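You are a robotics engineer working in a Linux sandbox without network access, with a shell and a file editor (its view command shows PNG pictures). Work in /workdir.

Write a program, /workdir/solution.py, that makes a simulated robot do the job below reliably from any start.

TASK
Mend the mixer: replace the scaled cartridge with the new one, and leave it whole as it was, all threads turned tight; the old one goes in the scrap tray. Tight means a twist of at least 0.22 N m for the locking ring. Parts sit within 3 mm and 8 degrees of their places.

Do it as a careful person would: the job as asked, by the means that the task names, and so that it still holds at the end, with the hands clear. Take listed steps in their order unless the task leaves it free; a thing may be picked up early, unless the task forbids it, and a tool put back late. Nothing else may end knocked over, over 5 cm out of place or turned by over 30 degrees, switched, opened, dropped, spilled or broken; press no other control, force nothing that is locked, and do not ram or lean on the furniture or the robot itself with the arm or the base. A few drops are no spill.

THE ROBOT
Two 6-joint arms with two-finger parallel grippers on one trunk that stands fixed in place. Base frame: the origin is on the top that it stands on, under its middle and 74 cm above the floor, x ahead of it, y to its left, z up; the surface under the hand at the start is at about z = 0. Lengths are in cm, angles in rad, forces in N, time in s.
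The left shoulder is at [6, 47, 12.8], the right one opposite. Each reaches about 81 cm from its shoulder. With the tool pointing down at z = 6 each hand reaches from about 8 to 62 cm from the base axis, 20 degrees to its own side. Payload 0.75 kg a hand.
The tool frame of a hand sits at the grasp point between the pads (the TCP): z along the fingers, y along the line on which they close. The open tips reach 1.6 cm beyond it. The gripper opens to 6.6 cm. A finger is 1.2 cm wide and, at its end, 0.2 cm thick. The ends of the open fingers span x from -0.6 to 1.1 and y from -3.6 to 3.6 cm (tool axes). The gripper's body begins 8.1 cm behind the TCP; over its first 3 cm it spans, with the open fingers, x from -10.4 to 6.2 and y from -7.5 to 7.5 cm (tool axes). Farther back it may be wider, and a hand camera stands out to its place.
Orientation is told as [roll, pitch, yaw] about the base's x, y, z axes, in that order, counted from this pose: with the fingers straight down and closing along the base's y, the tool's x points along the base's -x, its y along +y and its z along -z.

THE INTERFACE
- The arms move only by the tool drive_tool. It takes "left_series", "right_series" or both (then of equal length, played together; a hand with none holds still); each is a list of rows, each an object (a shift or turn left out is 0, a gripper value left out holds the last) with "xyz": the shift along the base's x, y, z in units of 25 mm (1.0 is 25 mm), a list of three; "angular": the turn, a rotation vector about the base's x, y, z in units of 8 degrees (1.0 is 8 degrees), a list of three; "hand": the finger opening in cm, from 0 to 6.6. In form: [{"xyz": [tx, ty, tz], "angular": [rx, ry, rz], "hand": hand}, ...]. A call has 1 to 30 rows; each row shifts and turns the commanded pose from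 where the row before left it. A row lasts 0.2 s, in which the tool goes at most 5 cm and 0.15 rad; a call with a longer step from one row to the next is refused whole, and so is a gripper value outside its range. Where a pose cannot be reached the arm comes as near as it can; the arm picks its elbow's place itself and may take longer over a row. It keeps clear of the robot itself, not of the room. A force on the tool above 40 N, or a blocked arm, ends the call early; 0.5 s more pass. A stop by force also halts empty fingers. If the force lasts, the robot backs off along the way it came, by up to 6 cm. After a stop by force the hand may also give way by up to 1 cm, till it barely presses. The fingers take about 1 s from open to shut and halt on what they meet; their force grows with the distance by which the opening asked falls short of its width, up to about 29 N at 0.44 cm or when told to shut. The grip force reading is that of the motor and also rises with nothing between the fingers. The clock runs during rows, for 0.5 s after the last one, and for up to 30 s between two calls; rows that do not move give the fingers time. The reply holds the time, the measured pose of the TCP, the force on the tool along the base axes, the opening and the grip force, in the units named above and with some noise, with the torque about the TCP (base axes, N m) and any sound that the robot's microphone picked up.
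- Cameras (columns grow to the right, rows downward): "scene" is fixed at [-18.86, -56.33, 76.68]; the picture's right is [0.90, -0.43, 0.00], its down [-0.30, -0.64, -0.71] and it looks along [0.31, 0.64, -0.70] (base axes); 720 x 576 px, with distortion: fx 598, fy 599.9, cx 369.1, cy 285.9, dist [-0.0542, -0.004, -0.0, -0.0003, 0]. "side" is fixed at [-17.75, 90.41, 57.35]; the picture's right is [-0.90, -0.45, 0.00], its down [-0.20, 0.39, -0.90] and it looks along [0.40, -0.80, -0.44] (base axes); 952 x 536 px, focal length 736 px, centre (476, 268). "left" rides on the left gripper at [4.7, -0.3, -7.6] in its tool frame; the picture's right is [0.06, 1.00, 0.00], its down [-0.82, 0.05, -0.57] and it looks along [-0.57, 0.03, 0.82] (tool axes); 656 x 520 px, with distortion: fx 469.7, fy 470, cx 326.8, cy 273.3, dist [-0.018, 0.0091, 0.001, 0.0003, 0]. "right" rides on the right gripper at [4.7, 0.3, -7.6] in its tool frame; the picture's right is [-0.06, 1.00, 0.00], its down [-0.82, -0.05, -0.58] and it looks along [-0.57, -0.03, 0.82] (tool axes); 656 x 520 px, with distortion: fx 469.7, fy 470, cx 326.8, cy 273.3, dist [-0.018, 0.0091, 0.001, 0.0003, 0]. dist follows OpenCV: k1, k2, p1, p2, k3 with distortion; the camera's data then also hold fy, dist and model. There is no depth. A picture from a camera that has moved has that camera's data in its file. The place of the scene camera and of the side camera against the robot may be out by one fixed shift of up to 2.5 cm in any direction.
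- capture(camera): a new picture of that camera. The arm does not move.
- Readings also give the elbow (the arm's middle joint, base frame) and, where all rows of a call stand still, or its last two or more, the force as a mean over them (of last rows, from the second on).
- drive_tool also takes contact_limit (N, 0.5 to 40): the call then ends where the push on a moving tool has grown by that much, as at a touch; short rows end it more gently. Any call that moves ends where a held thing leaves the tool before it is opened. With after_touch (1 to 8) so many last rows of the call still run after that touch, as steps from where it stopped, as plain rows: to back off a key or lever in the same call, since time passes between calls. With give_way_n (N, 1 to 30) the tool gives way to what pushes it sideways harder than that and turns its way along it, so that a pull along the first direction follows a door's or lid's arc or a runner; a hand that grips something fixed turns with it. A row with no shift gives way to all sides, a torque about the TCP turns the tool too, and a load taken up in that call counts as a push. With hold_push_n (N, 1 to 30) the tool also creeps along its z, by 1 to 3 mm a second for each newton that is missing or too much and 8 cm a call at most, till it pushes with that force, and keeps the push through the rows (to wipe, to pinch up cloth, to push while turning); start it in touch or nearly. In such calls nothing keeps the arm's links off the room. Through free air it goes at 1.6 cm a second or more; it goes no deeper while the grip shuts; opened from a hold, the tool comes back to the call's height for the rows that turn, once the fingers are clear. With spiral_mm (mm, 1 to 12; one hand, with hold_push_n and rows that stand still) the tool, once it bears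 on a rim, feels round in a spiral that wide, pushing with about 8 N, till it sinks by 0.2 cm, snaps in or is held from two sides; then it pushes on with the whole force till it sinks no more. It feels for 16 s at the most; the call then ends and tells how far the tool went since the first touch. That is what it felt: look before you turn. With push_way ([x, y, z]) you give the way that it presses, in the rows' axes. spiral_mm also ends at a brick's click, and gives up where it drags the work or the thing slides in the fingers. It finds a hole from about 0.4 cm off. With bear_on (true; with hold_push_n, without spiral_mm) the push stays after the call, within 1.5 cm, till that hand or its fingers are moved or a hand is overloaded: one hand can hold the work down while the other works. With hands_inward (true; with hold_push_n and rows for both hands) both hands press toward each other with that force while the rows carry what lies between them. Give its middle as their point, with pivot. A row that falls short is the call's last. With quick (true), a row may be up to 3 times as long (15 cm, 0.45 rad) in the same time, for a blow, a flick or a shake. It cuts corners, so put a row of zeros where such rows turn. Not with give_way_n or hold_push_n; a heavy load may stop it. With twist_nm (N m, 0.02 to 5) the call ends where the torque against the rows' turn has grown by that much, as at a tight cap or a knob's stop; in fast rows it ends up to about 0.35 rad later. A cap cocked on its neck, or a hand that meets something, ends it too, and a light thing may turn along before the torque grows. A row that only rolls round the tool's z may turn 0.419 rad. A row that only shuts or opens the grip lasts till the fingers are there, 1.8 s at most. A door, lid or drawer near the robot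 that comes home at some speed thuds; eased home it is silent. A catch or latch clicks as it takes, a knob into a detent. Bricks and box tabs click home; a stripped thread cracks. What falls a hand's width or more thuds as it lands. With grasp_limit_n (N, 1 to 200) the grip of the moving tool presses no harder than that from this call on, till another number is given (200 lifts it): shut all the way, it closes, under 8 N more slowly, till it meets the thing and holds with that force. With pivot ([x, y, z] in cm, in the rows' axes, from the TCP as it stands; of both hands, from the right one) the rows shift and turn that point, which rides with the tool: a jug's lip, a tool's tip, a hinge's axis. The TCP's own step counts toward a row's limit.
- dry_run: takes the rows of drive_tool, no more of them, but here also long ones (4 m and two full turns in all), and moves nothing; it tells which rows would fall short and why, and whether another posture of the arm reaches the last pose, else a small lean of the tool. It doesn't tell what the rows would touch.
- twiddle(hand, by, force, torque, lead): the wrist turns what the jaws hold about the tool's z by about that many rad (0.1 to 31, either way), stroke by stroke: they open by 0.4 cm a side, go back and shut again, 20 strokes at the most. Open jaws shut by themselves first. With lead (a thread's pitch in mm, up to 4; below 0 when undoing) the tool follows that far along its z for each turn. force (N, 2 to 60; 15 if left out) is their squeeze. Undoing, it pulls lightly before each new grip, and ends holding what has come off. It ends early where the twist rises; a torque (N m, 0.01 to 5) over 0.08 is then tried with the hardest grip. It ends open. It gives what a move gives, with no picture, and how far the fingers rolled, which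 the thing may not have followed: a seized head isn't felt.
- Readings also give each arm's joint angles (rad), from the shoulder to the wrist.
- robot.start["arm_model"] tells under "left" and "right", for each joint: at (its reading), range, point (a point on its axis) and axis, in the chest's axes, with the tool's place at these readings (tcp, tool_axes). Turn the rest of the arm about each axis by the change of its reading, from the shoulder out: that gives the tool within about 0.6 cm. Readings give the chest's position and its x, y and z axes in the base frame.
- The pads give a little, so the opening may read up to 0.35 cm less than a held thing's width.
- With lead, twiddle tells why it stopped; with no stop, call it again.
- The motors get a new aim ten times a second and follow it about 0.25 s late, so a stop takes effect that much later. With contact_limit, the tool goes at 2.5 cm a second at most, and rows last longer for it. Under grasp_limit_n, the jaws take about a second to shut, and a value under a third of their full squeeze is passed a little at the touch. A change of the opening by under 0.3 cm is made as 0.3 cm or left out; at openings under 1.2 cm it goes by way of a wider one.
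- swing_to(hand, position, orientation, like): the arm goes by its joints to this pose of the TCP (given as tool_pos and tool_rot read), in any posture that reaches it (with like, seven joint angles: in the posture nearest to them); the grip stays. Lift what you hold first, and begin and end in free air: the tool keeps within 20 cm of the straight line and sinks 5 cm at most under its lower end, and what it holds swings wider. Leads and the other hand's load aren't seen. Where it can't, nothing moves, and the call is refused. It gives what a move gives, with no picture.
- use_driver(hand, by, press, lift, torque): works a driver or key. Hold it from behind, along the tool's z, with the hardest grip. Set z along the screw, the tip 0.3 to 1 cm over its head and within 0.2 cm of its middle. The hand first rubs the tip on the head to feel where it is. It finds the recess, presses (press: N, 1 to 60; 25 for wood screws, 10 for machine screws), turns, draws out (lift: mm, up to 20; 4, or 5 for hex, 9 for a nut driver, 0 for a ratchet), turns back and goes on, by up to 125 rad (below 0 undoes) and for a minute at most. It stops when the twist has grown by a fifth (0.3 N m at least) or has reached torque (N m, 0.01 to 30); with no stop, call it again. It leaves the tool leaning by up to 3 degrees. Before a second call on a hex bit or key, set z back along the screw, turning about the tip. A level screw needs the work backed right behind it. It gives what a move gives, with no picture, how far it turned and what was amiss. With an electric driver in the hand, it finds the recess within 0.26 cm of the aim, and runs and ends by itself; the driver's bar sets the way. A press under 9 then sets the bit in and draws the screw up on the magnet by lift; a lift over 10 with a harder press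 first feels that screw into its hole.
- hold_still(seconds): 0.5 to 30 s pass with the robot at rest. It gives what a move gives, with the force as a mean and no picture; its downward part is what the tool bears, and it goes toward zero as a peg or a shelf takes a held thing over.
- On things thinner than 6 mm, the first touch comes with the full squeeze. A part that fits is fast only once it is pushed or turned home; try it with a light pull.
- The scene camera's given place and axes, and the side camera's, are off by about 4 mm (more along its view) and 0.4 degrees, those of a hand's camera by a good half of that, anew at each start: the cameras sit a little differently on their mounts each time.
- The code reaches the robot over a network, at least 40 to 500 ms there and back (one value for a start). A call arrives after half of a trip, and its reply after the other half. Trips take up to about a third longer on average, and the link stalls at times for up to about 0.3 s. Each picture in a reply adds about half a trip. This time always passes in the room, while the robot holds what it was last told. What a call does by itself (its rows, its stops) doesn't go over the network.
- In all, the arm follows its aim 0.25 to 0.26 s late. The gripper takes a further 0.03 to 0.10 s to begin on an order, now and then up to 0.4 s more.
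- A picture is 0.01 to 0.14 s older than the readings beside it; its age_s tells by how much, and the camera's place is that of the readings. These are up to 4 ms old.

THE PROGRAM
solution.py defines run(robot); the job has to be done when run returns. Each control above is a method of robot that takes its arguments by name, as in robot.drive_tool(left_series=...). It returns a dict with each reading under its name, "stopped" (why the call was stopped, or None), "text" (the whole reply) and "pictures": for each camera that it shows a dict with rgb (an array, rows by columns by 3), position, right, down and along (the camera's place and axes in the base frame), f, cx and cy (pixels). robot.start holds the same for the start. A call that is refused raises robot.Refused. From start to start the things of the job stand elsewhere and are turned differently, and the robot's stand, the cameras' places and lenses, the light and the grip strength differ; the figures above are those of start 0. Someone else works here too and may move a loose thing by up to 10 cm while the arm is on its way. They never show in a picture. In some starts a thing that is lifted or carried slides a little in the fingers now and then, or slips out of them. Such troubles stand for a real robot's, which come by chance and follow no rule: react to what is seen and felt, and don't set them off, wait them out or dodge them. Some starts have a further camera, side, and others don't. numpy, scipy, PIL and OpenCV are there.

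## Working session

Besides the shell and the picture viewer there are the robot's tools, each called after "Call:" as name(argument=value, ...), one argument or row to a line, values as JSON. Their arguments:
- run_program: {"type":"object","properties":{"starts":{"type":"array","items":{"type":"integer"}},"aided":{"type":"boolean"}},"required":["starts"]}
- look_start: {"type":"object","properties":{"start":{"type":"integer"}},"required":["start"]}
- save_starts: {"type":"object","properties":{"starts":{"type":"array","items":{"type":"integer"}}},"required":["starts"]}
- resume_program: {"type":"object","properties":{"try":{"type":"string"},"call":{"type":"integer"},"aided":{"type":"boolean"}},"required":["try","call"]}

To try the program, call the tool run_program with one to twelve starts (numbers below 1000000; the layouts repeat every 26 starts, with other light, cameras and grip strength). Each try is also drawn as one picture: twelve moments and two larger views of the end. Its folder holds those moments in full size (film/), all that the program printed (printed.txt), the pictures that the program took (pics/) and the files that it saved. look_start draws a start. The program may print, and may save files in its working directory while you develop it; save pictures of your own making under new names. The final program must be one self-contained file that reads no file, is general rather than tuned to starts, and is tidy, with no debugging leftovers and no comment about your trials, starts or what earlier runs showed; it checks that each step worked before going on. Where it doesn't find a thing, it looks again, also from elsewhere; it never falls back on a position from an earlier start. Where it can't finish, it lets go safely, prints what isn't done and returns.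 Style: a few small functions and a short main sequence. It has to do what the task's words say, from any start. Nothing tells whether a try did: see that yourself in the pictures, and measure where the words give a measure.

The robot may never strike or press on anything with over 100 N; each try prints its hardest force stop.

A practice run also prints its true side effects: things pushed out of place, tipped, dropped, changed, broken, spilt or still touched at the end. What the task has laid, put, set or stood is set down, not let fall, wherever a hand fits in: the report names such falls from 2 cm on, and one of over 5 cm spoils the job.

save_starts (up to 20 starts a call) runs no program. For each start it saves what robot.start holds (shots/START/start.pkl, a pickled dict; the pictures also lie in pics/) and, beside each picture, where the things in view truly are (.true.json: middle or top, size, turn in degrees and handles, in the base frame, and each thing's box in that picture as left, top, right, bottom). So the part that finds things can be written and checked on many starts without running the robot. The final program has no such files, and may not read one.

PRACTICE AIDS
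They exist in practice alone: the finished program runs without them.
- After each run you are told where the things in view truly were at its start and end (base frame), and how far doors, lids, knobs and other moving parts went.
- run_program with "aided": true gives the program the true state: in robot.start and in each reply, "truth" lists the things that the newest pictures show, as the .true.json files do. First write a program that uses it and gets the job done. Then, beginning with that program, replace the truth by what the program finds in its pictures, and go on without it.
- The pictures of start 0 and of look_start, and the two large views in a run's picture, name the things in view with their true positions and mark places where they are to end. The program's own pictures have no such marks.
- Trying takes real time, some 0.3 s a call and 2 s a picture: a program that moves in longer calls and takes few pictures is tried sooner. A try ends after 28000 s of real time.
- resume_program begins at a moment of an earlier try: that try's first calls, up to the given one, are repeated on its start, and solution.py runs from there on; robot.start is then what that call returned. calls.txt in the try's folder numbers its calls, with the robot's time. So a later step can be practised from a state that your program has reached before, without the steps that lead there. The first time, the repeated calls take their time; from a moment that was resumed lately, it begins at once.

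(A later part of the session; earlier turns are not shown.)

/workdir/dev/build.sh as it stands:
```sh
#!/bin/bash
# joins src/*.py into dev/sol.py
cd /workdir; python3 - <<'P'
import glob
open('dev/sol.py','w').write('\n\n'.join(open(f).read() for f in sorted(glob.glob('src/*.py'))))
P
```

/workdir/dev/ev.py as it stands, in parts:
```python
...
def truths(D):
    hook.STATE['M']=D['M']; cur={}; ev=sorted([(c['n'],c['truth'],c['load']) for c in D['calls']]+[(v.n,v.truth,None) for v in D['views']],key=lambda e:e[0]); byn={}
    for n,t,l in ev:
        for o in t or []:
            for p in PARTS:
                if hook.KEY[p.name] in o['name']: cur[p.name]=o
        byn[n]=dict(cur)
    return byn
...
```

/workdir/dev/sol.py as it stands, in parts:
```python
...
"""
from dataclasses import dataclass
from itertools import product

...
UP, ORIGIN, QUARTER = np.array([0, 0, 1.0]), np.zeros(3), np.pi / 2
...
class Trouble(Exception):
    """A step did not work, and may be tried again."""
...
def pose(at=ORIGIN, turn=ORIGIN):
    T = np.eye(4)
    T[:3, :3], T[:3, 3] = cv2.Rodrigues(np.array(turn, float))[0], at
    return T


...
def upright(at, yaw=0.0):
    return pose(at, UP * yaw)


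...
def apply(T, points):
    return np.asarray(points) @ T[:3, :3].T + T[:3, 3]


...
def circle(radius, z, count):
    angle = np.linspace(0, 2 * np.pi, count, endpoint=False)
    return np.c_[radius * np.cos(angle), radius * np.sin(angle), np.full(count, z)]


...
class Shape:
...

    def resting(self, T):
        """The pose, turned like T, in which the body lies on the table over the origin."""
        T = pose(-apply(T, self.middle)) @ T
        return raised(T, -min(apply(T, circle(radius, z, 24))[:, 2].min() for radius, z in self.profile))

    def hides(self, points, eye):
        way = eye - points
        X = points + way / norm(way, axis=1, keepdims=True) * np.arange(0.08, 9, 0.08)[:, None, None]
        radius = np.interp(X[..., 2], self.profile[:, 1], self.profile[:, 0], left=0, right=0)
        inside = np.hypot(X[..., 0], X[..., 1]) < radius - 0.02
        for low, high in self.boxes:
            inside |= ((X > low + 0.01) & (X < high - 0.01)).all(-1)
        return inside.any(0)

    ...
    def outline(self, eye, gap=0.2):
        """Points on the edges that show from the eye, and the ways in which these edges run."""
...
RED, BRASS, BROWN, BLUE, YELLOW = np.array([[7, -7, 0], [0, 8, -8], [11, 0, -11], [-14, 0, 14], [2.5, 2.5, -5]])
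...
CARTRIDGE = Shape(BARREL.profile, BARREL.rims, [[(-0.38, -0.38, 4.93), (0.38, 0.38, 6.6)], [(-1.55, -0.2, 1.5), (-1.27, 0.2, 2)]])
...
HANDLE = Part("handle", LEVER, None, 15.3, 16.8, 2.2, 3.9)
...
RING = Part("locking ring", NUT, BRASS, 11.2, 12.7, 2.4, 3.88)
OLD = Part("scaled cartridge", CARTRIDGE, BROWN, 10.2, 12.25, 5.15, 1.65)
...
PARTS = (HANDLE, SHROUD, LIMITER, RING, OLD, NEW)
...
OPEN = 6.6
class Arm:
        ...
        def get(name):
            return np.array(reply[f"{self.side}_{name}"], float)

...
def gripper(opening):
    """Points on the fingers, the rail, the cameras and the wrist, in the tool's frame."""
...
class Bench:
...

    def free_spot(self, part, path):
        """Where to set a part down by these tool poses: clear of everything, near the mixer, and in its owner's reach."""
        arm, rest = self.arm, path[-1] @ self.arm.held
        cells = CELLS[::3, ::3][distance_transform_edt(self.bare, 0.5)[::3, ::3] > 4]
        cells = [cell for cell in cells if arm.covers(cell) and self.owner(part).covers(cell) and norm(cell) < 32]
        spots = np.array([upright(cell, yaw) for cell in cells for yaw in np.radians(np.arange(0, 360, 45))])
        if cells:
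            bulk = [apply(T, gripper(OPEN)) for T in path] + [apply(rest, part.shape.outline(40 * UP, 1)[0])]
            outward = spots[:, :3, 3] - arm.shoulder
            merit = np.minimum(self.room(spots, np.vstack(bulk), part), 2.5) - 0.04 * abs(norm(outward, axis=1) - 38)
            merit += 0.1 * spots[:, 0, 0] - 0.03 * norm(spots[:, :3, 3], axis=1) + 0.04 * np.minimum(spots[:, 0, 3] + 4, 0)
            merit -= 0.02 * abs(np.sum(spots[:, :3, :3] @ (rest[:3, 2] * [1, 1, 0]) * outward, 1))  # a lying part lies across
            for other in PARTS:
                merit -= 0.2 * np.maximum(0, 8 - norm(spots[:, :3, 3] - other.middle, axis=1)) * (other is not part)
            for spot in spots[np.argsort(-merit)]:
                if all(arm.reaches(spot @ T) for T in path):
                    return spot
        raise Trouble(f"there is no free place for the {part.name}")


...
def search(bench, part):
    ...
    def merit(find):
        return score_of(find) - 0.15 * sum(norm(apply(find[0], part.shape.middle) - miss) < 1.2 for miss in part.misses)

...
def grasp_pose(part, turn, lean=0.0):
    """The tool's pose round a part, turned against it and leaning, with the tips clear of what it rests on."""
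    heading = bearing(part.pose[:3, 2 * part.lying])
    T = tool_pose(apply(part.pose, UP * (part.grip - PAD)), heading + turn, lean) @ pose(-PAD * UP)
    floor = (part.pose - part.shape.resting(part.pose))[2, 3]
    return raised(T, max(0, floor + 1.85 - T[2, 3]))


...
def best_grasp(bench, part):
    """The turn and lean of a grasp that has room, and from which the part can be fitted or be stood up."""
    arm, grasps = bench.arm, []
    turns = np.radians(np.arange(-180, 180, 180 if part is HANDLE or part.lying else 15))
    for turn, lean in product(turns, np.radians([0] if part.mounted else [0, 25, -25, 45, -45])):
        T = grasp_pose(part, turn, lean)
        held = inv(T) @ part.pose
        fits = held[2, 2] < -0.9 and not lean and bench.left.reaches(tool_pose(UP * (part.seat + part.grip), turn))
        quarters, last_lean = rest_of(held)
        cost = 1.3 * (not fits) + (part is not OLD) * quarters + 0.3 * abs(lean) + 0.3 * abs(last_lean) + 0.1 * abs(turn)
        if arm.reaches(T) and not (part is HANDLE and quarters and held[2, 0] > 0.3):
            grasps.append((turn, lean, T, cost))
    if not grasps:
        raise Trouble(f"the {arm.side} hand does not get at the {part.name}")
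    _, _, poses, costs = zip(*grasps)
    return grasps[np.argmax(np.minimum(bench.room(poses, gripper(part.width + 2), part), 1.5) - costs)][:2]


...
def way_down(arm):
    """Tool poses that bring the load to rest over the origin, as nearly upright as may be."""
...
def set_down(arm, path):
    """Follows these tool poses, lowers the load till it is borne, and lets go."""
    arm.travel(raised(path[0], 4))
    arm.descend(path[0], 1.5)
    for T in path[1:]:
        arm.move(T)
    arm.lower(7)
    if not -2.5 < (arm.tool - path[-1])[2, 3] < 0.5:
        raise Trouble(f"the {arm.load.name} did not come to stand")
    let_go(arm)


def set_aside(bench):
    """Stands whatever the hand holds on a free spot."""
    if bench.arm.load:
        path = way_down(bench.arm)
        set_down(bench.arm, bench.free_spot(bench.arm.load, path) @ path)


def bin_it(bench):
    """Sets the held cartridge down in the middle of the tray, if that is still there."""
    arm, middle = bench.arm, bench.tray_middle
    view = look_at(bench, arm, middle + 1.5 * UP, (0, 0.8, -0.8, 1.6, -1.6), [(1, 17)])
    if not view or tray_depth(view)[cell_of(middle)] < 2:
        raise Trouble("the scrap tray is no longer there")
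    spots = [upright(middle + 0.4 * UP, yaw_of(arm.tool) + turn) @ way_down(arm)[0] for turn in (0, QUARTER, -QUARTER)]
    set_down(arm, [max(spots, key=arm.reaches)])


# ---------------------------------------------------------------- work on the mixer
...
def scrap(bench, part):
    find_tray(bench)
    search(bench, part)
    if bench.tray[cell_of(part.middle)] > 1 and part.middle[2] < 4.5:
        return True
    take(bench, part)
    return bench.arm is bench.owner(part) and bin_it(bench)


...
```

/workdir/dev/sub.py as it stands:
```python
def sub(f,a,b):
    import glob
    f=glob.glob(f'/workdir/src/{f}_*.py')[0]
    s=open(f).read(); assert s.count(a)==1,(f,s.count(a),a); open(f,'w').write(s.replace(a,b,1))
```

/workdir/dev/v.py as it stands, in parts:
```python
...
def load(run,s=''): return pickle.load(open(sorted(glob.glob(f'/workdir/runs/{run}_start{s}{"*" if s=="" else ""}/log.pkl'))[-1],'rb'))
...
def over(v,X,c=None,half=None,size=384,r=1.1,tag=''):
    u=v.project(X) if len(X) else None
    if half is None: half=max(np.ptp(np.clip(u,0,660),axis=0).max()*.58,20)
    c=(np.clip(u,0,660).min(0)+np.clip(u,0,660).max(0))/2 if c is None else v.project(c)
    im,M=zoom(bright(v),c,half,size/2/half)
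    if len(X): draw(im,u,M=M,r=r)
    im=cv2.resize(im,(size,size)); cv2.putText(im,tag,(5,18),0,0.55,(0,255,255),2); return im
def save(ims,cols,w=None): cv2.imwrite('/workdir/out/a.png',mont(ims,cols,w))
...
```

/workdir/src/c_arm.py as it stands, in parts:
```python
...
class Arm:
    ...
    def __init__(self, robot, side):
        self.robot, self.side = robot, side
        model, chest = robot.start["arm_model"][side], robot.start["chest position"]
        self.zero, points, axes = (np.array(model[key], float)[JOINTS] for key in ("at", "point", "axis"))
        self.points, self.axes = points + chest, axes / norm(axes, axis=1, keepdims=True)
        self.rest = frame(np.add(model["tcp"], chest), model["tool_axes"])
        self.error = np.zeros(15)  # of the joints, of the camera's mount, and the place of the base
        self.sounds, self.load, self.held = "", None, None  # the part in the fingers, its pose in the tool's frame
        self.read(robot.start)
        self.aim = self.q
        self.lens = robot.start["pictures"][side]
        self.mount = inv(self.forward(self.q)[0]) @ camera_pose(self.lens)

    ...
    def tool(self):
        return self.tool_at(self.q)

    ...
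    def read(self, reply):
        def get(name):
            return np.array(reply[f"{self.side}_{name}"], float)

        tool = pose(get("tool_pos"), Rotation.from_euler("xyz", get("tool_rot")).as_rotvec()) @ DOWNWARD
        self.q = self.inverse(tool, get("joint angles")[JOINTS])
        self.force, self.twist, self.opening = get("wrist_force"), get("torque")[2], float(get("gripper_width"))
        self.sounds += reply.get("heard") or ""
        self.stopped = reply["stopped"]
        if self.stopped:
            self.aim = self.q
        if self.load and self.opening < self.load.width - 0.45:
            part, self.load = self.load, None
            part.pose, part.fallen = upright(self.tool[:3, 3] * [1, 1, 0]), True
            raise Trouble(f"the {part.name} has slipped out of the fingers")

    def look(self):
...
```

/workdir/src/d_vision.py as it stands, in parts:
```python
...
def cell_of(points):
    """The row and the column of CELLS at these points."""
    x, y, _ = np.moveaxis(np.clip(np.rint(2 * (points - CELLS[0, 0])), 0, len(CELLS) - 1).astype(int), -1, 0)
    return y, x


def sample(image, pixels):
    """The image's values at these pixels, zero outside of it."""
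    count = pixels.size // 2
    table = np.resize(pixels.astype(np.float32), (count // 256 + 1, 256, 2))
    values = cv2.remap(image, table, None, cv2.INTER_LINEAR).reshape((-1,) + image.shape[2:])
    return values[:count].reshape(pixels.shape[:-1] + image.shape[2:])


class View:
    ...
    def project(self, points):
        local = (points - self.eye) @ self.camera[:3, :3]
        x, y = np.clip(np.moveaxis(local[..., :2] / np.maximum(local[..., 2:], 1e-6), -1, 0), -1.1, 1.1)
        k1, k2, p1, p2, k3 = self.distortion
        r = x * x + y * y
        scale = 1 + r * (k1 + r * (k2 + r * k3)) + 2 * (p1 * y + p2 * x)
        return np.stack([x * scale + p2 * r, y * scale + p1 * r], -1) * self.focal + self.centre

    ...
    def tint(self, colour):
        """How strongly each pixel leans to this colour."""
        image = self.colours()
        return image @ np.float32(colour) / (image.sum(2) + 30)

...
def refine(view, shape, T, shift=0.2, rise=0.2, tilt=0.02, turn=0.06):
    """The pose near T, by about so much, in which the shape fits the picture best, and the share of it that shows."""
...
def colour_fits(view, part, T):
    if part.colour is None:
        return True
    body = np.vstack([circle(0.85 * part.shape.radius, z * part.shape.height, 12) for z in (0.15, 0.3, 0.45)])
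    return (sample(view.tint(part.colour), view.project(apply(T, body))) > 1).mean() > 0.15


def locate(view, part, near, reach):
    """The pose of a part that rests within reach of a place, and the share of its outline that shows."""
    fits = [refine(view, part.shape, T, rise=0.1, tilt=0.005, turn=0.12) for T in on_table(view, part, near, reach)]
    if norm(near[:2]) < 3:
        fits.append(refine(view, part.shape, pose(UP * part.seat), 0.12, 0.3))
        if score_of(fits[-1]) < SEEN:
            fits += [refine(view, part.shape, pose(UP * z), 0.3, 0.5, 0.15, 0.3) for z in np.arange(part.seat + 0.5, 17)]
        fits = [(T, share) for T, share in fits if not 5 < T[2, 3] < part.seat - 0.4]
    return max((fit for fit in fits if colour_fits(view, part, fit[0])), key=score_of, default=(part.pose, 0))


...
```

```bash
cd /workdir; python3 - <<'P'
import sys; sys.path.insert(0,'dev')
from sub import sub
sub('a','from dataclasses import dataclass\n','from dataclasses import dataclass, replace\n')
sub('a','''        radius = np.interp(X[..., 2], self.profile[:, 1], self.profile[:, 0], left=0, right=0)
        inside = np.hypot(X[..., 0], X[..., 1]) < radius - 0.02
''','''        inside = np.hypot(X[..., 0], X[..., 1]) < self.radius_at(X[..., 2]) - 0.02
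''')
sub('a','''    def resting(self, T):''','''    def radius_at(self, z):
        return np.interp(z, self.profile[:, 1], self.profile[:, 0], left=0, right=0)

    def resting(self, T):''')
sub('c','''        self.force, self.twist, self.opening = get("wrist_force"), get("torque")[2], float(get("gripper_width"))
''','''        before = self.opening
        self.force, self.twist, self.opening = get("wrist_force"), get("torque")[2], float(get("gripper_width"))
''')
sub('c','''        if self.load and self.opening < self.load.width - 0.45:
            part, self.load = self.load, None
            part.pose, part.fallen = upright(self.tool[:3, 3] * [1, 1, 0]), True
            raise Trouble(f"the {part.name} has slipped out of the fingers")
''','''        if self.load and self.opening < 0.3:
            part, self.load = self.load, None
            part.pose, part.fallen = upright(self.tool[:3, 3] * [1, 1, 0]), True
            raise Trouble(f"the {part.name} has slipped out of the fingers")
        if self.load and self.opening < before - 0.45:
            self.held = pose(1.5 * UP) @ self.held
            raise Trouble(f"the {self.load.name} has slid down in the fingers")
''')
sub('c','''        self.sounds, self.load, self.held = "", None, None  # the part in the fingers, its pose in the tool's frame
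''','''        self.load = self.held = None  # the part in the fingers, and its pose in the tool's frame
        self.sounds, self.opening = "", OPEN
''')
sub('d','''    if part.colour is None:
        return True
    body = np.vstack([circle(0.85 * part.shape.radius, z * part.shape.height, 12) for z in (0.15, 0.3, 0.45)])
    return (sample(view.tint(part.colour), view.project(apply(T, body))) > 1).mean() > 0.15
''','''    """Whether the part's own colour shows in this pose, and not that of the brass socket or the tray."""
    body = [circle(0.85 * part.shape.radius_at(z), z, 12) for z in part.shape.height * np.array([0.3, 0.45, 0.6])]
    pixels = view.project(apply(T, body))
    own = part.colour is None or (sample(view.tint(part.colour), pixels) > 1).mean() > 0.15
    return own and (part is RING or (sample(view.tint(YELLOW), pixels) > 1.3).mean() < 0.35)
''')
sub('d','''            fits += [refine(view, part.shape, pose(UP * z), 0.3, 0.5, 0.15, 0.3) for z in np.arange(part.seat + 0.5, 17)]
        fits = [(T, share) for T, share in fits if not 5 < T[2, 3] < part.seat - 0.4]
    return max((fit for fit in fits if colour_fits(view, part, fit[0])), key=score_of, default=(part.pose, 0))''',
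'''            heights = np.arange(part.seat + 0.5, max(part.mouth, 17 * (part.shape is not CARTRIDGE)) + 0.6)
            perched = [refine(view, part.shape, pose(UP * z), 0.3, 0.5, 0.15, 0.3) for z in heights]
            fits += [(T, 0.9 * share) for T, share in perched]
    fits = [(T, share) for T, share in fits if colour_fits(view, part, T) and not 6 < T[2, 3] < part.seat - 0.4]
    axis = part.pose[:2, 2]  # of a lying part, whose ends may look alike
    return max(fits, key=lambda fit: fit[1] + 0.04 * fit[0][:2, 2] @ axis, default=(part.pose, 0))''')
sub('f','- miss) < 1.2 for miss','- miss) < 2.5 for miss')
sub('f','gripper(part.width + 2), part), 1.5) - costs)','gripper(part.width + 2), part), 1.2) - costs)')
sub('f','''    if not -2.5 < (arm.tool - path[-1])[2, 3] < 0.5:''','''    if not -3.5 < (arm.tool - path[-1])[2, 3] < 1.5:''')
sub('f','''    if bench.arm.load:
        path = way_down(bench.arm)
        set_down(bench.arm, bench.free_spot(bench.arm.load, path) @ path)
''','''    arm, part = bench.arm, bench.arm.load
    if part:
        path = way_down(arm)
        rest = replace(part, pose=path[-1] @ arm.held)
        next_grasp = [grasp_pose(rest, 0, QUARTER / 2)] if rest.lying and part is not HANDLE else []
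        set_down(arm, bench.free_spot(part, rest.pose, path + next_grasp) @ path)
''')
sub('e','''    def free_spot(self, part, path):
        """Where to set a part down by these tool poses: clear of everything, near the mixer, and in its owner's reach."""
        arm, rest = self.arm, path[-1] @ self.arm.held
''','''    def free_spot(self, part, rest, path):
        """Where a part can rest like this, with room for these tool poses: near the mixer, and in its owner's reach."""
        arm = self.arm
''')
sub('e','''            merit -= 0.02 * abs(np.sum(spots[:, :3, :3] @ (rest[:3, 2] * [1, 1, 0]) * outward, 1))  # a lying part lies across
''','')
sub('f','''    set_down(arm, [max(spots, key=arm.reaches)])
''','''    set_down(arm, [max(spots, key=arm.reaches)])
    OLD.fitted = True
''')
sub('g','''    if bench.tray[cell_of(part.middle)] > 1 and''','''    if part.fitted and bench.tray[cell_of(part.middle)] > 1 and''')
P
dev/build.sh; cat > dev/col.py <<'P'
from ev import *
R=collections.defaultdict(list)
for run,s in eval(sys.argv[1]):
    D=load(run,s); tr=truths(D)
    for f in D['fits']:
        if f['kind']!='locate' or f['score']<.6: continue
        v=D['views'][f['view']]; p=[p for p in PARTS if p.name==f['part']][0]; o=tr[v.n].get(p.name)
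        if not o: continue
        mid=apply(f['T'],p.shape.middle)-(apply(f['T'],[3,0,0])-f['T'][:3,3] if p is HANDLE else 0)
        good=norm(mid-(np.array(o['centre'])-D['M']))<1.5
        body=[circle(0.85*p.shape.radius_at(z),z,12) for z in p.shape.height*np.array([0.3,0.45,0.6])]; px=v.project(apply(f['T'],body))
        own=1 if p.colour is None else (sample(v.tint(p.colour),px)>1).mean(); y=(sample(v.tint(YELLOW),px)>1.3).mean()
        R[p.name,good].append((own,y,f['score'],colour_fits(v,p,f['T']),'closely' in v.tag or 'look_at' in v.tag))
for k in sorted(R):
    a=np.array(R[k],float); c=a[(a[:,3]>0)&(a[:,4]>0)]
    print(k,len(a),'pass',int(a[:,3].sum()),'own min',np.sort(a[:,0])[:3],'yellow',np.sort(a[:,1])[::-1 if k[1] else 1][:3],'close shares',np.sort(c[:,2])[::1 if k[1] else -1][:6])
P
cd dev; python3 col.py "[('025',s) for s in (3,4,6,8,9,10)]+[('024',s) for s in (1,18,11,15,16,2)]+[('023',1)]"
```

```text
('handle', np.False_) 8 pass 3 own min [1. 1. 1.] yellow [0. 0. 0.] close shares []
('handle', np.True_) 55 pass 55 own min [1. 1. 1.] yellow [0. 0. 0.] close shares [0.77 0.8  0.81 0.82 0.82 0.83]
('heat limiter', np.True_) 54 pass 42 own min [0.75 0.78 0.78] yellow [0.75 0.58 0.56] close shares [0.86 0.86 0.9  0.9  0.91 0.91]
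('locking ring', np.False_) 1 pass 0 own min [0.11] yellow [0.06] close shares []
('locking ring', np.True_) 55 pass 55 own min [0.69 0.72 0.78] yellow [1. 1. 1.] close shares [0.84 0.86 0.86 0.87 0.87 0.88]
('new cartridge', np.False_) 21 pass 8 own min [0. 0. 0.] yellow [0. 0. 0.] close shares []
('new cartridge', np.True_) 128 pass 128 own min [0.22 0.22 0.22] yellow [0. 0. 0.] close shares [0.79 0.81 0.83 0.85 0.85 0.85]
('scaled cartridge', np.False_) 51 pass 27 own min [0.42 0.53 0.56] yellow [0. 0. 0.] close shares [0.78 0.78 0.77 0.76 0.69 0.68]
('scaled cartridge', np.True_) 45 pass 45 own min [0.39 0.83 1.  ] yellow [0.06 0.06 0.03] close shares [0.75 0.78 0.79 0.8  0.8  0.81]
('shroud', np.True_) 42 pass 42 own min [1. 1. 1.] yellow [0.06 0.06 0.06] close shares [0.78 0.78 0.79 0.79 0.8  0.8 ]
```

```bash
cd /workdir; python3 - <<'P'
import sys; sys.path.insert(0,'dev')
from sub import sub
sub('d','''(sample(view.tint(YELLOW), pixels) > 1.3).mean() < 0.35)''','''(sample(view.tint(BRASS), pixels) > 1.5).mean() < 0.25)''')
P
dev/build.sh; cd dev; sed -i 's/v.tint(YELLOW),px)>1.3/v.tint(BRASS),px)>1.5/' col.py; python3 col.py "[('025',s) for s in (3,4,6,8,9,10)]+[('024',s) for s in (1,18,11,15,16,2)]" | grep -i "limiter\|scaled\|shroud\|handle"; python3 - <<'P'
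from ev import *
D=load('025',3); tr=truths(D); ims=[]
for p,(T,_) in zip(PARTS,D['parts']): p.pose=T
for f in D['fits']:
    v=D['views'][f['view']]
    if f['kind']=='locate' and f['part']=='scaled cartridge' and f['view']>45 and 'look_at' in v.tag and len(ims)<15:
        near=apply(f['T'],CARTRIDGE.middle); near=UP*12 if norm(near[:2])<3 else near
        OLD.pose=np.eye(4); T,s=locate(v,OLD,near,3)
        if s>.55 or f['view']>85: ims.append(over(v,apply(T if s else f['T'],CARTRIDGE.outline(apply(inv(T if s else f['T']),v.eye))[0]),size=320,tag=f"{f['view']} {s:.2f} {T[:3,3].round(1)}"))
save(ims,5)
P
```

```text
('handle', np.False_) 8 pass 3 own min [1. 1. 1.] yellow [0. 0. 0.] close shares []
('handle', np.True_) 53 pass 53 own min [1. 1. 1.] yellow [0. 0. 0.] close shares [0.8  0.81 0.82 0.82 0.83 0.83]
('heat limiter', np.True_) 52 pass 52 own min [0.75 0.78 0.78] yellow [0. 0. 0.] close shares [0.85 0.85 0.86 0.86 0.87 0.88]
('scaled cartridge', np.False_) 51 pass 27 own min [0.42 0.53 0.56] yellow [0. 0. 0.] close shares [0.78 0.78 0.77 0.76 0.69 0.68]
('scaled cartridge', np.True_) 42 pass 42 own min [0.39 0.83 1.  ] yellow [0.14 0.08 0.08] close shares [0.75 0.78 0.8  0.8  0.81 0.81]
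('shroud', np.True_) 40 pass 40 own min [1. 1. 1.] yellow [0. 0. 0.] close shares [0.78 0.78 0.79 0.79 0.8  0.81]
```

View /workdir/out/a.png

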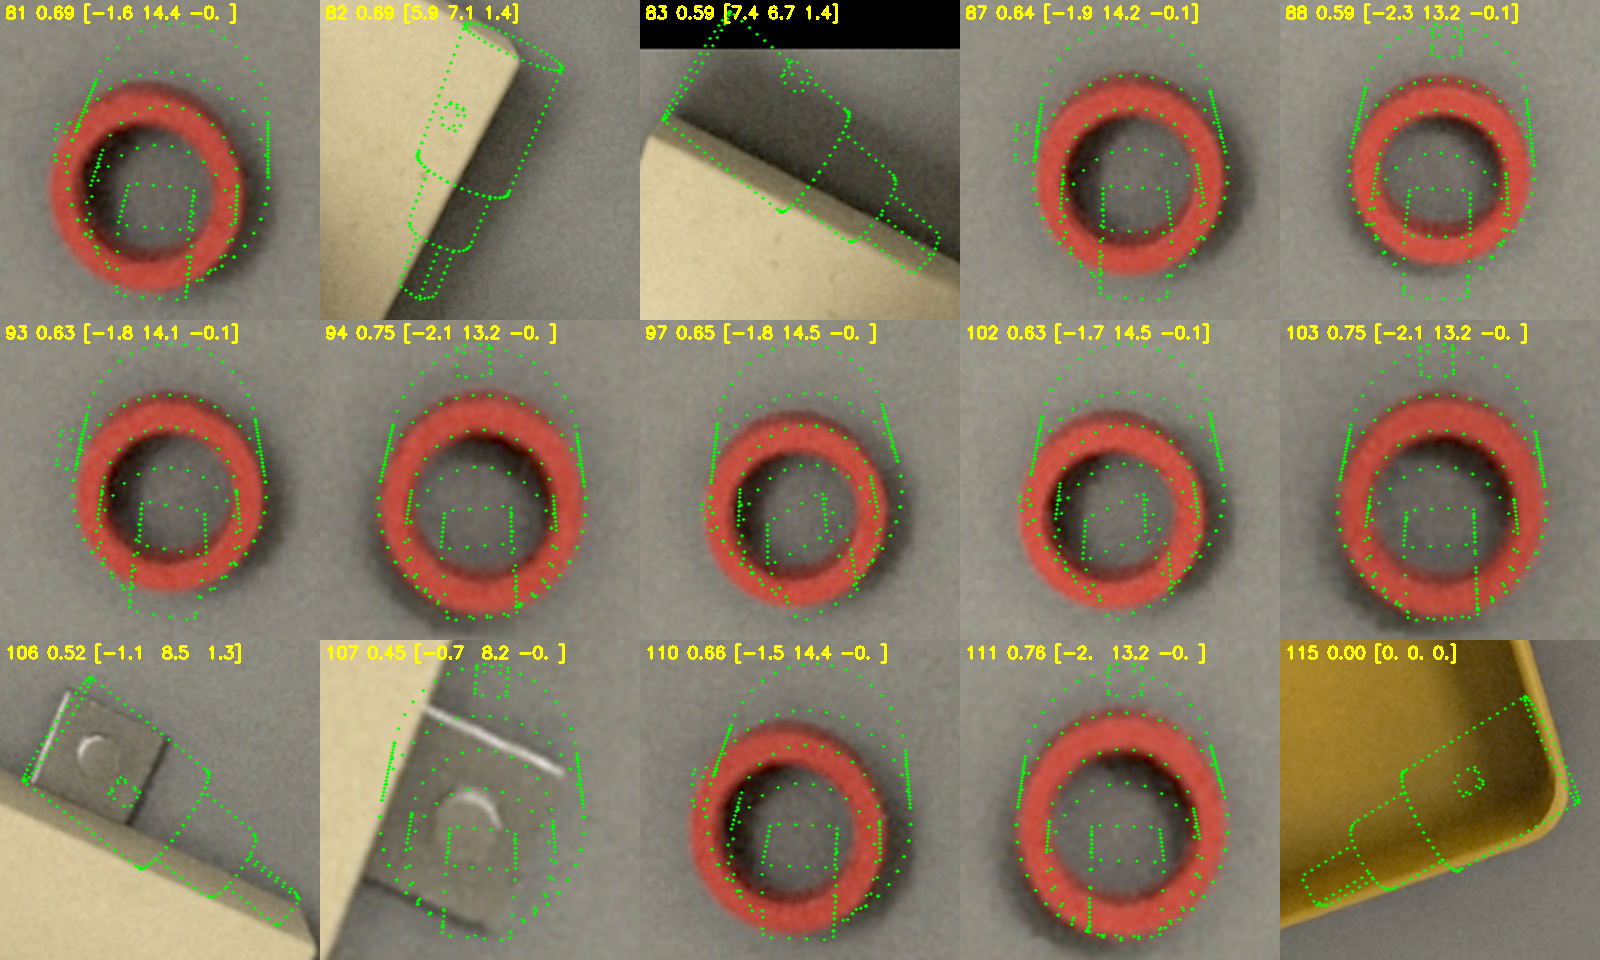

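```bash
cd /workdir && cat dev/build.sh && wc -l src/*.py && cat src/a_*.py src/b_*.py src/c_*.py
```

```text
#!/bin/bash
# joins src/*.py into dev/sol.py
cd /workdir; python3 - <<'P'
import glob
open('dev/sol.py','w').write('\n\n'.join(open(f).read() for f in sorted(glob.glob('src/*.py'))))
P
  144 src/a_geometry.py
   55 src/b_parts.py
  203 src/c_arm.py
  262 src/d_vision.py
  152 src/e_bench.py
  209 src/f_handling.py
  193 src/g_mixer.py
 1218 total
"""Mends the mixer: takes it apart, swaps its cartridge and puts it together again.

Poses are 4 x 4 matrices, lengths are in cm. Once an arm is calibrated it works in the mixer's
frame: the origin is on the table under the mixer's axis, and the spout points along -x.
"""
from dataclasses import dataclass, replace
from itertools import product

import cv2
import numpy as np
from numpy.linalg import inv, norm
from scipy.ndimage import binary_opening, distance_transform_edt, label, map_coordinates
from scipy.optimize import least_squares
from scipy.spatial.distance import cdist
from scipy.spatial.transform import Rotation

UP, ORIGIN, QUARTER = np.array([0, 0, 1.0]), np.zeros(3), np.pi / 2
DOWNWARD = np.diag([-1.0, 1, -1, 1])


class Trouble(Exception):
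    """A step did not work, and may be tried again."""


class Failure(Exception):
    """The job cannot be finished."""


# ---------------------------------------------------------------- geometry

def pose(at=ORIGIN, turn=ORIGIN):
    T = np.eye(4)
    T[:3, :3], T[:3, 3] = cv2.Rodrigues(np.array(turn, float))[0], at
    return T


def frame(at, axes):
    return pose(at, Rotation.from_matrix(np.transpose(axes)).as_rotvec())


def upright(at, yaw=0.0):
    return pose(at, UP * yaw)


def tool_pose(at, yaw=0.0, lean=0.0):
    """The tool pointing down, but for a lean about the line on which the fingers close."""
    return upright(at, yaw) @ pose(turn=(0, lean, 0)) @ DOWNWARD


def raised(T, by):
    return pose(UP * by) @ T


def turned(T, by):
    return T @ pose(turn=UP * by)


def apply(T, points):
    return np.asarray(points) @ T[:3, :3].T + T[:3, 3]


def yaw_of(T):
    return np.arctan2(-T[0, 1], T[1, 1])


def bearing(way):
    return np.arctan2(way[1], way[0])


def wrapped(angle):
    return (angle + np.pi) % (2 * np.pi) - np.pi


def difference(goal, T):
    """The shift and the rotation vector that lead from T to the goal."""
    return np.r_[goal[:3, 3] - T[:3, 3], Rotation.from_matrix(goal[:3, :3] @ T[:3, :3].T).as_rotvec()]


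def circle(radius, z, count):
    angle = np.linspace(0, 2 * np.pi, count, endpoint=False)
    return np.c_[radius * np.cos(angle), radius * np.sin(angle), np.full(count, z)]


def grid(radius, step):
    """A square of points on the table, round the origin."""
    x, y = np.meshgrid(*[np.arange(-radius, radius + step / 2, step)] * 2)
    return np.dstack([x, y, np.zeros_like(x)])


class Shape:
    """A turned body (its radius over its height) with circular rims, attached boxes and round dots."""

    def __init__(self, profile, rims, boxes=(), dots=()):
        self.profile, self.rims, self.boxes, self.dots = np.array(profile, float), rims, np.array(boxes, float), dots
        self.radius, self.height = self.profile.max(0)
        self.middle = UP * self.height / 2

    def radius_at(self, z):
        return np.interp(z, self.profile[:, 1], self.profile[:, 0], left=0, right=0)

    def resting(self, T):
        """The pose, turned like T, in which the body lies on the table over the origin."""
        T = pose(-apply(T, self.middle)) @ T
        return raised(T, -min(apply(T, circle(radius, z, 24))[:, 2].min() for radius, z in self.profile))

    def hides(self, points, eye):
        way = eye - points
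        X = points + way / norm(way, axis=1, keepdims=True) * np.arange(0.08, 9, 0.08)[:, None, None]
        inside = np.hypot(X[..., 0], X[..., 1]) < self.radius_at(X[..., 2]) - 0.02
        for low, high in self.boxes:
            inside |= ((X > low + 0.01) & (X < high - 0.01)).all(-1)
        return inside.any(0)

    def straight_edges(self, eye):
        for low, high in self.boxes:
            for corner in np.array(list(np.ndindex(2, 2, 2))):
                for k in np.flatnonzero(corner == 0):
                    yield np.where(corner, high, low), np.where(corner + np.eye(3)[k], high, low)
        for (r0, z0), (r1, z1) in zip(self.profile, self.profile[1:]):
            graze = (r0 + (r1 - r0) / (z1 - z0) * (eye[2] - z0)) / (np.hypot(*eye[:2]) + 1e-6)
            for side in (-1, 1) if abs(graze) < 1 else ():
                turn = upright(ORIGIN, bearing(eye) + side * np.arccos(graze))
                yield apply(turn, [(r0, 0, z0), (r1, 0, z1)])

    def outline(self, eye, gap=0.2):
        """Points on the edges that show from the eye, and the ways in which these edges run."""
        rings = [circle(radius, z, int(6.3 * radius / gap)) for radius, z in self.rims]
        for below, (radius, z), above in zip(self.profile, self.profile[1:], self.profile[2:]):
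            ring = circle(radius, z, int(6.3 * radius / gap))
            facing = [(z1 - z0) * (ring[:, :2] @ eye[:2] / radius - radius) > (r1 - r0) * (eye[2] - z)
                      for (r0, z0), (r1, z1) in ((below, (radius, z)), ((radius, z), above))]
            rings.append(ring[facing[0] != facing[1]])
        lines = [(ring, np.cross(UP, ring)) for ring in rings]
        dot = circle(0.21, 0, int(1.6 / gap))
        lines += [(centre + dot, np.cross(UP, dot)) for centre in self.dots]
        for a, b in self.straight_edges(eye):
            count = round(norm(b - a) / gap)
            lines.append((a + (b - a) * (np.arange(count)[:, None] + 0.5) / count, np.tile(b - a, (count, 1))))
        points, ways = (np.vstack(column) for column in zip(*lines))
        shown = ~self.hides(points, eye)
        return points[shown], ways[shown] / norm(ways[shown], axis=1, keepdims=True)

    def moved(self, T, move):
        return T @ pose(self.middle + move[:3], move[3:]) @ pose(-self.middle)
# ---------------------------------------------------------------- the parts

BLOCK = (6.03, 7.04, 2.75)  # half length, half width and height of the mixer's wooden foot
DOTS = np.array([[-0.8, 0.4, 2.31], [-0.8, -0.4, 2.31]])  # red and blue, on the handle
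RED, BRASS, BROWN, BLUE, YELLOW = np.array([[7, -7, 0], [0, 8, -8], [11, 0, -11], [-14, 0, 14], [2.5, 2.5, -5]])
PITCH = 0.15  # of the locking ring's thread


@dataclass(eq=False)
class Part:
    name: str
    shape: Shape
    colour: np.ndarray
    seat: float  # height of its foot on the mixer
    mouth: float  # height of its foot where it meets what guides it
    grip: float  # height of the TCP over its foot
    width: float  # the opening that reads in a firm grip
    pose: np.ndarray = None
    fallen: bool = False  # it slipped out, and has not been seen since
    fitted: bool = False  # it was felt to go home
    misses: tuple = ()  # where the hand has reached for it in vain

    @property
    def middle(self):
        return apply(self.pose, self.shape.middle)

    @property
    def mounted(self):
        return norm(self.middle[:2]) < 3 and self.middle[2] > 9

    @property
    def standing(self):
        return self.pose[2, 2] > 0.7

    @property
    def lying(self):
        return abs(self.pose[2, 2]) <= 0.7


BARREL = Shape([(1.27, 0), (1.27, 3.2), (0.88, 3.21), (0.88, 4.83), (0.83, 4.93)], [(1.27, 0), (1.27, 3.2), (0.88, 3.2), (0.83, 4.93)])
CARTRIDGE = Shape(BARREL.profile, BARREL.rims, [[(-0.38, -0.38, 4.93), (0.38, 0.38, 6.6)], [(-1.55, -0.2, 1.5), (-1.27, 0.2, 2)]])
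LEVER = Shape([(2, 0), (2, 1.86), (1.71, 2.3)], [(2, 0), (2, 1.86), (1.71, 2.3)],
              [[(-8, -0.99, 1.58), (-1.7, 0.99, 1.97)], [(-7.87, -0.86, 1.7), (-1.67, 0.86, 2.09)],
               [(-0.45, -0.45, 0), (0.45, 0.45, 1)]], DOTS)
DOME = Shape([(2.31, 0), (2.31, 3.15), (2.25, 3.55), (1.98, 4), (1.53, 4.42)], [(1.44, 4.42), (2.31, 0), (2.15, 0)])
COLLAR = Shape([(1.335, 0), (1.335, 0.93)], [(1.335, 0), (0.92, 0), (1.335, 0.93), (0.92, 0.93)])
NUT = Shape([(1.98, 0), (1.98, 2.68), (1.89, 2.83)], [(1.98, 0), (1.62, 0), (1.89, 2.83), (0.98, 2.83)])

HANDLE = Part("handle", LEVER, None, 15.3, 16.8, 2.2, 3.9)
SHROUD = Part("shroud", DOME, None, 10.8, 14.0, 2.8, 4.42)
LIMITER = Part("heat limiter", COLLAR, RED, 14.0, 15.15, 1.85, 2.55)
RING = Part("locking ring", NUT, BRASS, 11.2, 12.7, 2.4, 3.88)
OLD = Part("scaled cartridge", CARTRIDGE, BROWN, 10.2, 12.25, 5.15, 1.65)
NEW = Part("new cartridge", CARTRIDGE, BLUE, 10.2, 12.25, 5.15, 1.65)
PARTS = (HANDLE, SHROUD, LIMITER, RING, OLD, NEW)
# ---------------------------------------------------------------- the arms

JOINTS = [0, 1, 3, 4, 5, 6]
ROLL_RANGE = 2.85
LOWEST, HIGHEST = np.array([[-2.9, -1.7, 0.1, -1.6, 0.35, -ROLL_RANGE], [2.9, 1.15, 2.55, 1.6, 2.1, ROLL_RANGE]])
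REACH = 58.5  # from the shoulder to the wrist
WRIST = 20  # from there to the TCP
OPEN = 6.6


class Arm:
    """Kinematics, calibration and plain motions of one arm."""

    def __init__(self, robot, side):
        self.robot, self.side = robot, side
        model, chest = robot.start["arm_model"][side], robot.start["chest position"]
        self.zero, points, axes = (np.array(model[key], float)[JOINTS] for key in ("at", "point", "axis"))
        self.points, self.axes = points + chest, axes / norm(axes, axis=1, keepdims=True)
        self.rest = frame(np.add(model["tcp"], chest), model["tool_axes"])
        self.error = np.zeros(15)  # of the joints, of the camera's mount, and the place of the base
        self.load = self.held = None  # the part in the fingers, and its pose in the tool's frame
        self.sounds, self.opening = "", OPEN
        self.read(robot.start)
        self.aim = self.q
        self.lens = robot.start["pictures"][side]
        self.mount = inv(self.forward(self.q)[0]) @ camera_pose(self.lens)

    def forward(self, q):
        """The tool's pose in the base frame and the Jacobian, both by the nominal model."""
        T, points, axes = np.eye(4), [], []
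        for point, axis, angle in zip(self.points, self.axes, q - self.zero):
            points.append(apply(T, point))
            axes.append(T[:3, :3] @ axis)
            T = T @ pose(point, axis * angle) @ pose(-point)
        T = T @ self.rest
        return T, np.c_[np.cross(axes, T[:3, 3] - points), axes].T

    def inverse(self, goal, q):
        for _ in range(80):
            T, jacobian = self.forward(q)
            step = np.linalg.solve(jacobian, difference(goal, T))
            q = q + step * min(1, 0.2 / (abs(step[:5]).max() + 1e-12))
            if abs(step).max() < 1e-5:
                return np.r_[q[:5], wrapped(q[5])]
        raise Trouble(f"the {self.side} arm does not reach {goal[:3, 3].round()}")

    @property
    def base(self):
        return upright(np.r_[self.error[12:14], 0], self.error[14])

    @property
    def shoulder(self):
        return apply(self.base, self.points[1])

    @property
    def tool(self):
        return self.tool_at(self.q)

    def tool_at(self, q):
        return self.base @ self.forward(q + self.error[:6])[0]

    def joints_for(self, goal):
        q = self.inverse(inv(self.base) @ goal, self.q + self.error[:6]) - self.error[:6]
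        return np.r_[q[:5], wrapped(q[5])]

    def stretch(self, goal):
        wrist = apply(goal @ inv(self.rest), self.points[4])
        return norm(wrist - self.shoulder)

    def ceiling(self, at):
        """How high the TCP gets over this place, with the tool pointing down."""
        span = norm((at - self.shoulder)[:2])
        return self.shoulder[2] - WRIST + np.sqrt(max(REACH ** 2 - span ** 2, 0))

    def reaches(self, goal):
        try:
            q = self.joints_for(goal) if self.stretch(goal) < REACH else np.nan
        except Trouble:
            return False
        return ((LOWEST < q) & (q < HIGHEST)).all()

    def covers(self, at):
        """Whether the hand can work freely over this place."""
        return self.ceiling(at) > 12 and norm((at - self.shoulder)[:2]) > 23

    def read(self, reply):
        def get(name):
            return np.array(reply[f"{self.side}_{name}"], float)

        tool = pose(get("tool_pos"), Rotation.from_euler("xyz", get("tool_rot")).as_rotvec()) @ DOWNWARD
        self.q = self.inverse(tool, get("joint angles")[JOINTS])
        before = self.opening
        self.force, self.twist, self.opening = get("wrist_force"), get("torque")[2], float(get("gripper_width"))
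        self.sounds += reply.get("heard") or ""
        self.stopped = reply["stopped"]
        if self.stopped:
            self.aim = self.q
        if self.load and self.opening < 0.3:
            part, self.load = self.load, None
            part.pose, part.fallen = upright(self.tool[:3, 3] * [1, 1, 0]), True
            raise Trouble(f"the {part.name} has slipped out of the fingers")
        if self.load and self.opening < before - 0.45:
            self.held = pose(1.5 * UP) @ self.held
            raise Trouble(f"the {self.load.name} has slid down in the fingers")

    def look(self):
        picture = self.robot.capture(camera=self.side)["pictures"][self.side]
        self.q = self.inverse(camera_pose(picture) @ inv(self.mount), self.q)
        return View(self, picture, self.q, self.opening)

    def preview(self, goal):
        """A view that only tells what would show from a pose."""
        return View(self, self.lens, self.joints_for(goal), self.opening if self.load else OPEN)

    def drive(self, *aims, step=3.0, opening=None, **options):
        """Leads the commanded pose through these joint angles, the TCP going in straight lines."""
        poses = [self.forward(self.aim)[0]]
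        for aim in aims:
            start, (end, jacobian), change = poses[-1], self.forward(aim), aim - self.aim
            shift, angle = end[:3, 3] - start[:3, 3], norm(jacobian[3:] @ change)
            count = int(max(norm(shift) / step, angle / 0.12)) + 1
            for share in np.arange(1, count + 1) / count:
                poses.append(self.forward(self.aim + share * change)[0])
                poses[-1][:3, 3] = start[:3, 3] + share * shift
            self.aim = aim
        steps = [difference(b, a) for a, b in zip(poses, poses[1:])]
        rows = [dict(xyz=list(s[:3] / 2.5), angular=list(np.degrees(s[3:]) / 8)) for s in steps] or [{}]
        if opening is not None:
            rows[0]["hand"] = opening
        for first in range(0, len(rows), 30):
            self.read(self.robot.drive_tool(**{f"{self.side}_series": rows[first:first + 30]}, **options))
            if self.stopped:
                break
        if abs(self.aim - self.q).max() > 0.15:
            self.aim = self.q

    def move(self, goal):
        """Goes to a pose, leading the command by as much as the soft joints now trail it."""
        self.drive(self.joints_for(goal) + self.aim - self.q)

    def push(self, shift):
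        """Only shifts the command: that goes smoothly, and lets the hand give way to what guides it."""
        step = self.forward(self.joints_for(pose(shift) @ self.tool))[0] - self.forward(self.q)[0]
        self.drive(self.inverse(pose(step[:3, 3]) @ self.forward(self.aim)[0], self.aim))

    def steer(self, goal):
        """Corrects what is left to a goal near by."""
        error = difference(goal, self.tool)
        if norm(error[3:]) > 0.02:
            self.move(goal)
        else:
            self.push(error[:3] * [0.7, 0.7, 1])

    def travel(self, goal, opening=None):
        """Goes up, across and down to the goal; a load is carried as low as the way allows."""
        start, end = self.tool, self.joints_for(goal)
        places = np.linspace(start[:3, 3], goal[:3, 3], int(norm((goal - start)[:2, 3]) / 3) + 2)
        for place in places:
            safe = np.interp(norm(place[:2]), [11, 16], [21.5, 12.5]) if self.load else 24 * (len(places) > 3)
            place[2] = min(max(place[2], safe, 11), max(self.ceiling(place), 8))
        aims = np.array([self.joints_for(tool_pose(place)) for place in places])
        aims[:, 5] = np.linspace(self.q[5], end[5], len(aims))
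        self.drive(*np.vstack([aims, end]) + self.aim - self.q, opening=opening)
        if norm((goal - self.tool)[:3, 3]) > 2.5:
            raise Trouble(f"the {self.side} arm was held up on its way ({self.stopped})")

    def settle(self, goal):
        """Steers onto a goal, but rather stays a little low: on a change of way, friction shifts the hand aside."""
        for _ in range(4):
            x, y, z = (goal - self.tool)[:3, 3]
            if np.hypot(x, y) > 0.12 or not -0.15 < z < 0.3:
                self.steer(raised(goal, -z * (0 < z < 0.3)))

    def descend(self, goal, step=1.0):
        """Steers down the vertical through the goal in short steps; tells whether the way was free."""
        height = self.tool[2, 3] - goal[2, 3]
        for left in np.linspace(height, 0, int(abs(height) / step) + 2)[1:]:
            self.steer(raised(goal, left))
            if self.force[2] > 11:
                return False
        return True

    def lower(self, force):
        """Lowers the hand in small steps till it bears with this force, or something snaps."""
        self.sounds = ""
        for _ in range(40):
            z = self.tool[2, 3]
            self.push(-0.2 * UP)
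            if "snap" in self.sounds or self.force[2] > force and self.tool[2, 3] > z - 0.1 or self.force[2] > 28:
                return

    def relieve(self):
        for _ in range(5):
            if self.force[2] > 4:
                self.push(UP * self.force[2] / 45)

    def grip(self, opening):
        self.drive(opening=opening)

    def swing(self, at, yaw):
        """Goes to a place in the base frame, with the tool pointing down."""
        self.read(self.robot.swing_to(hand=self.side, position=list(at), orientation=[0, 0, yaw]))
        self.aim = self.inverse(tool_pose(at, yaw), self.q)
```

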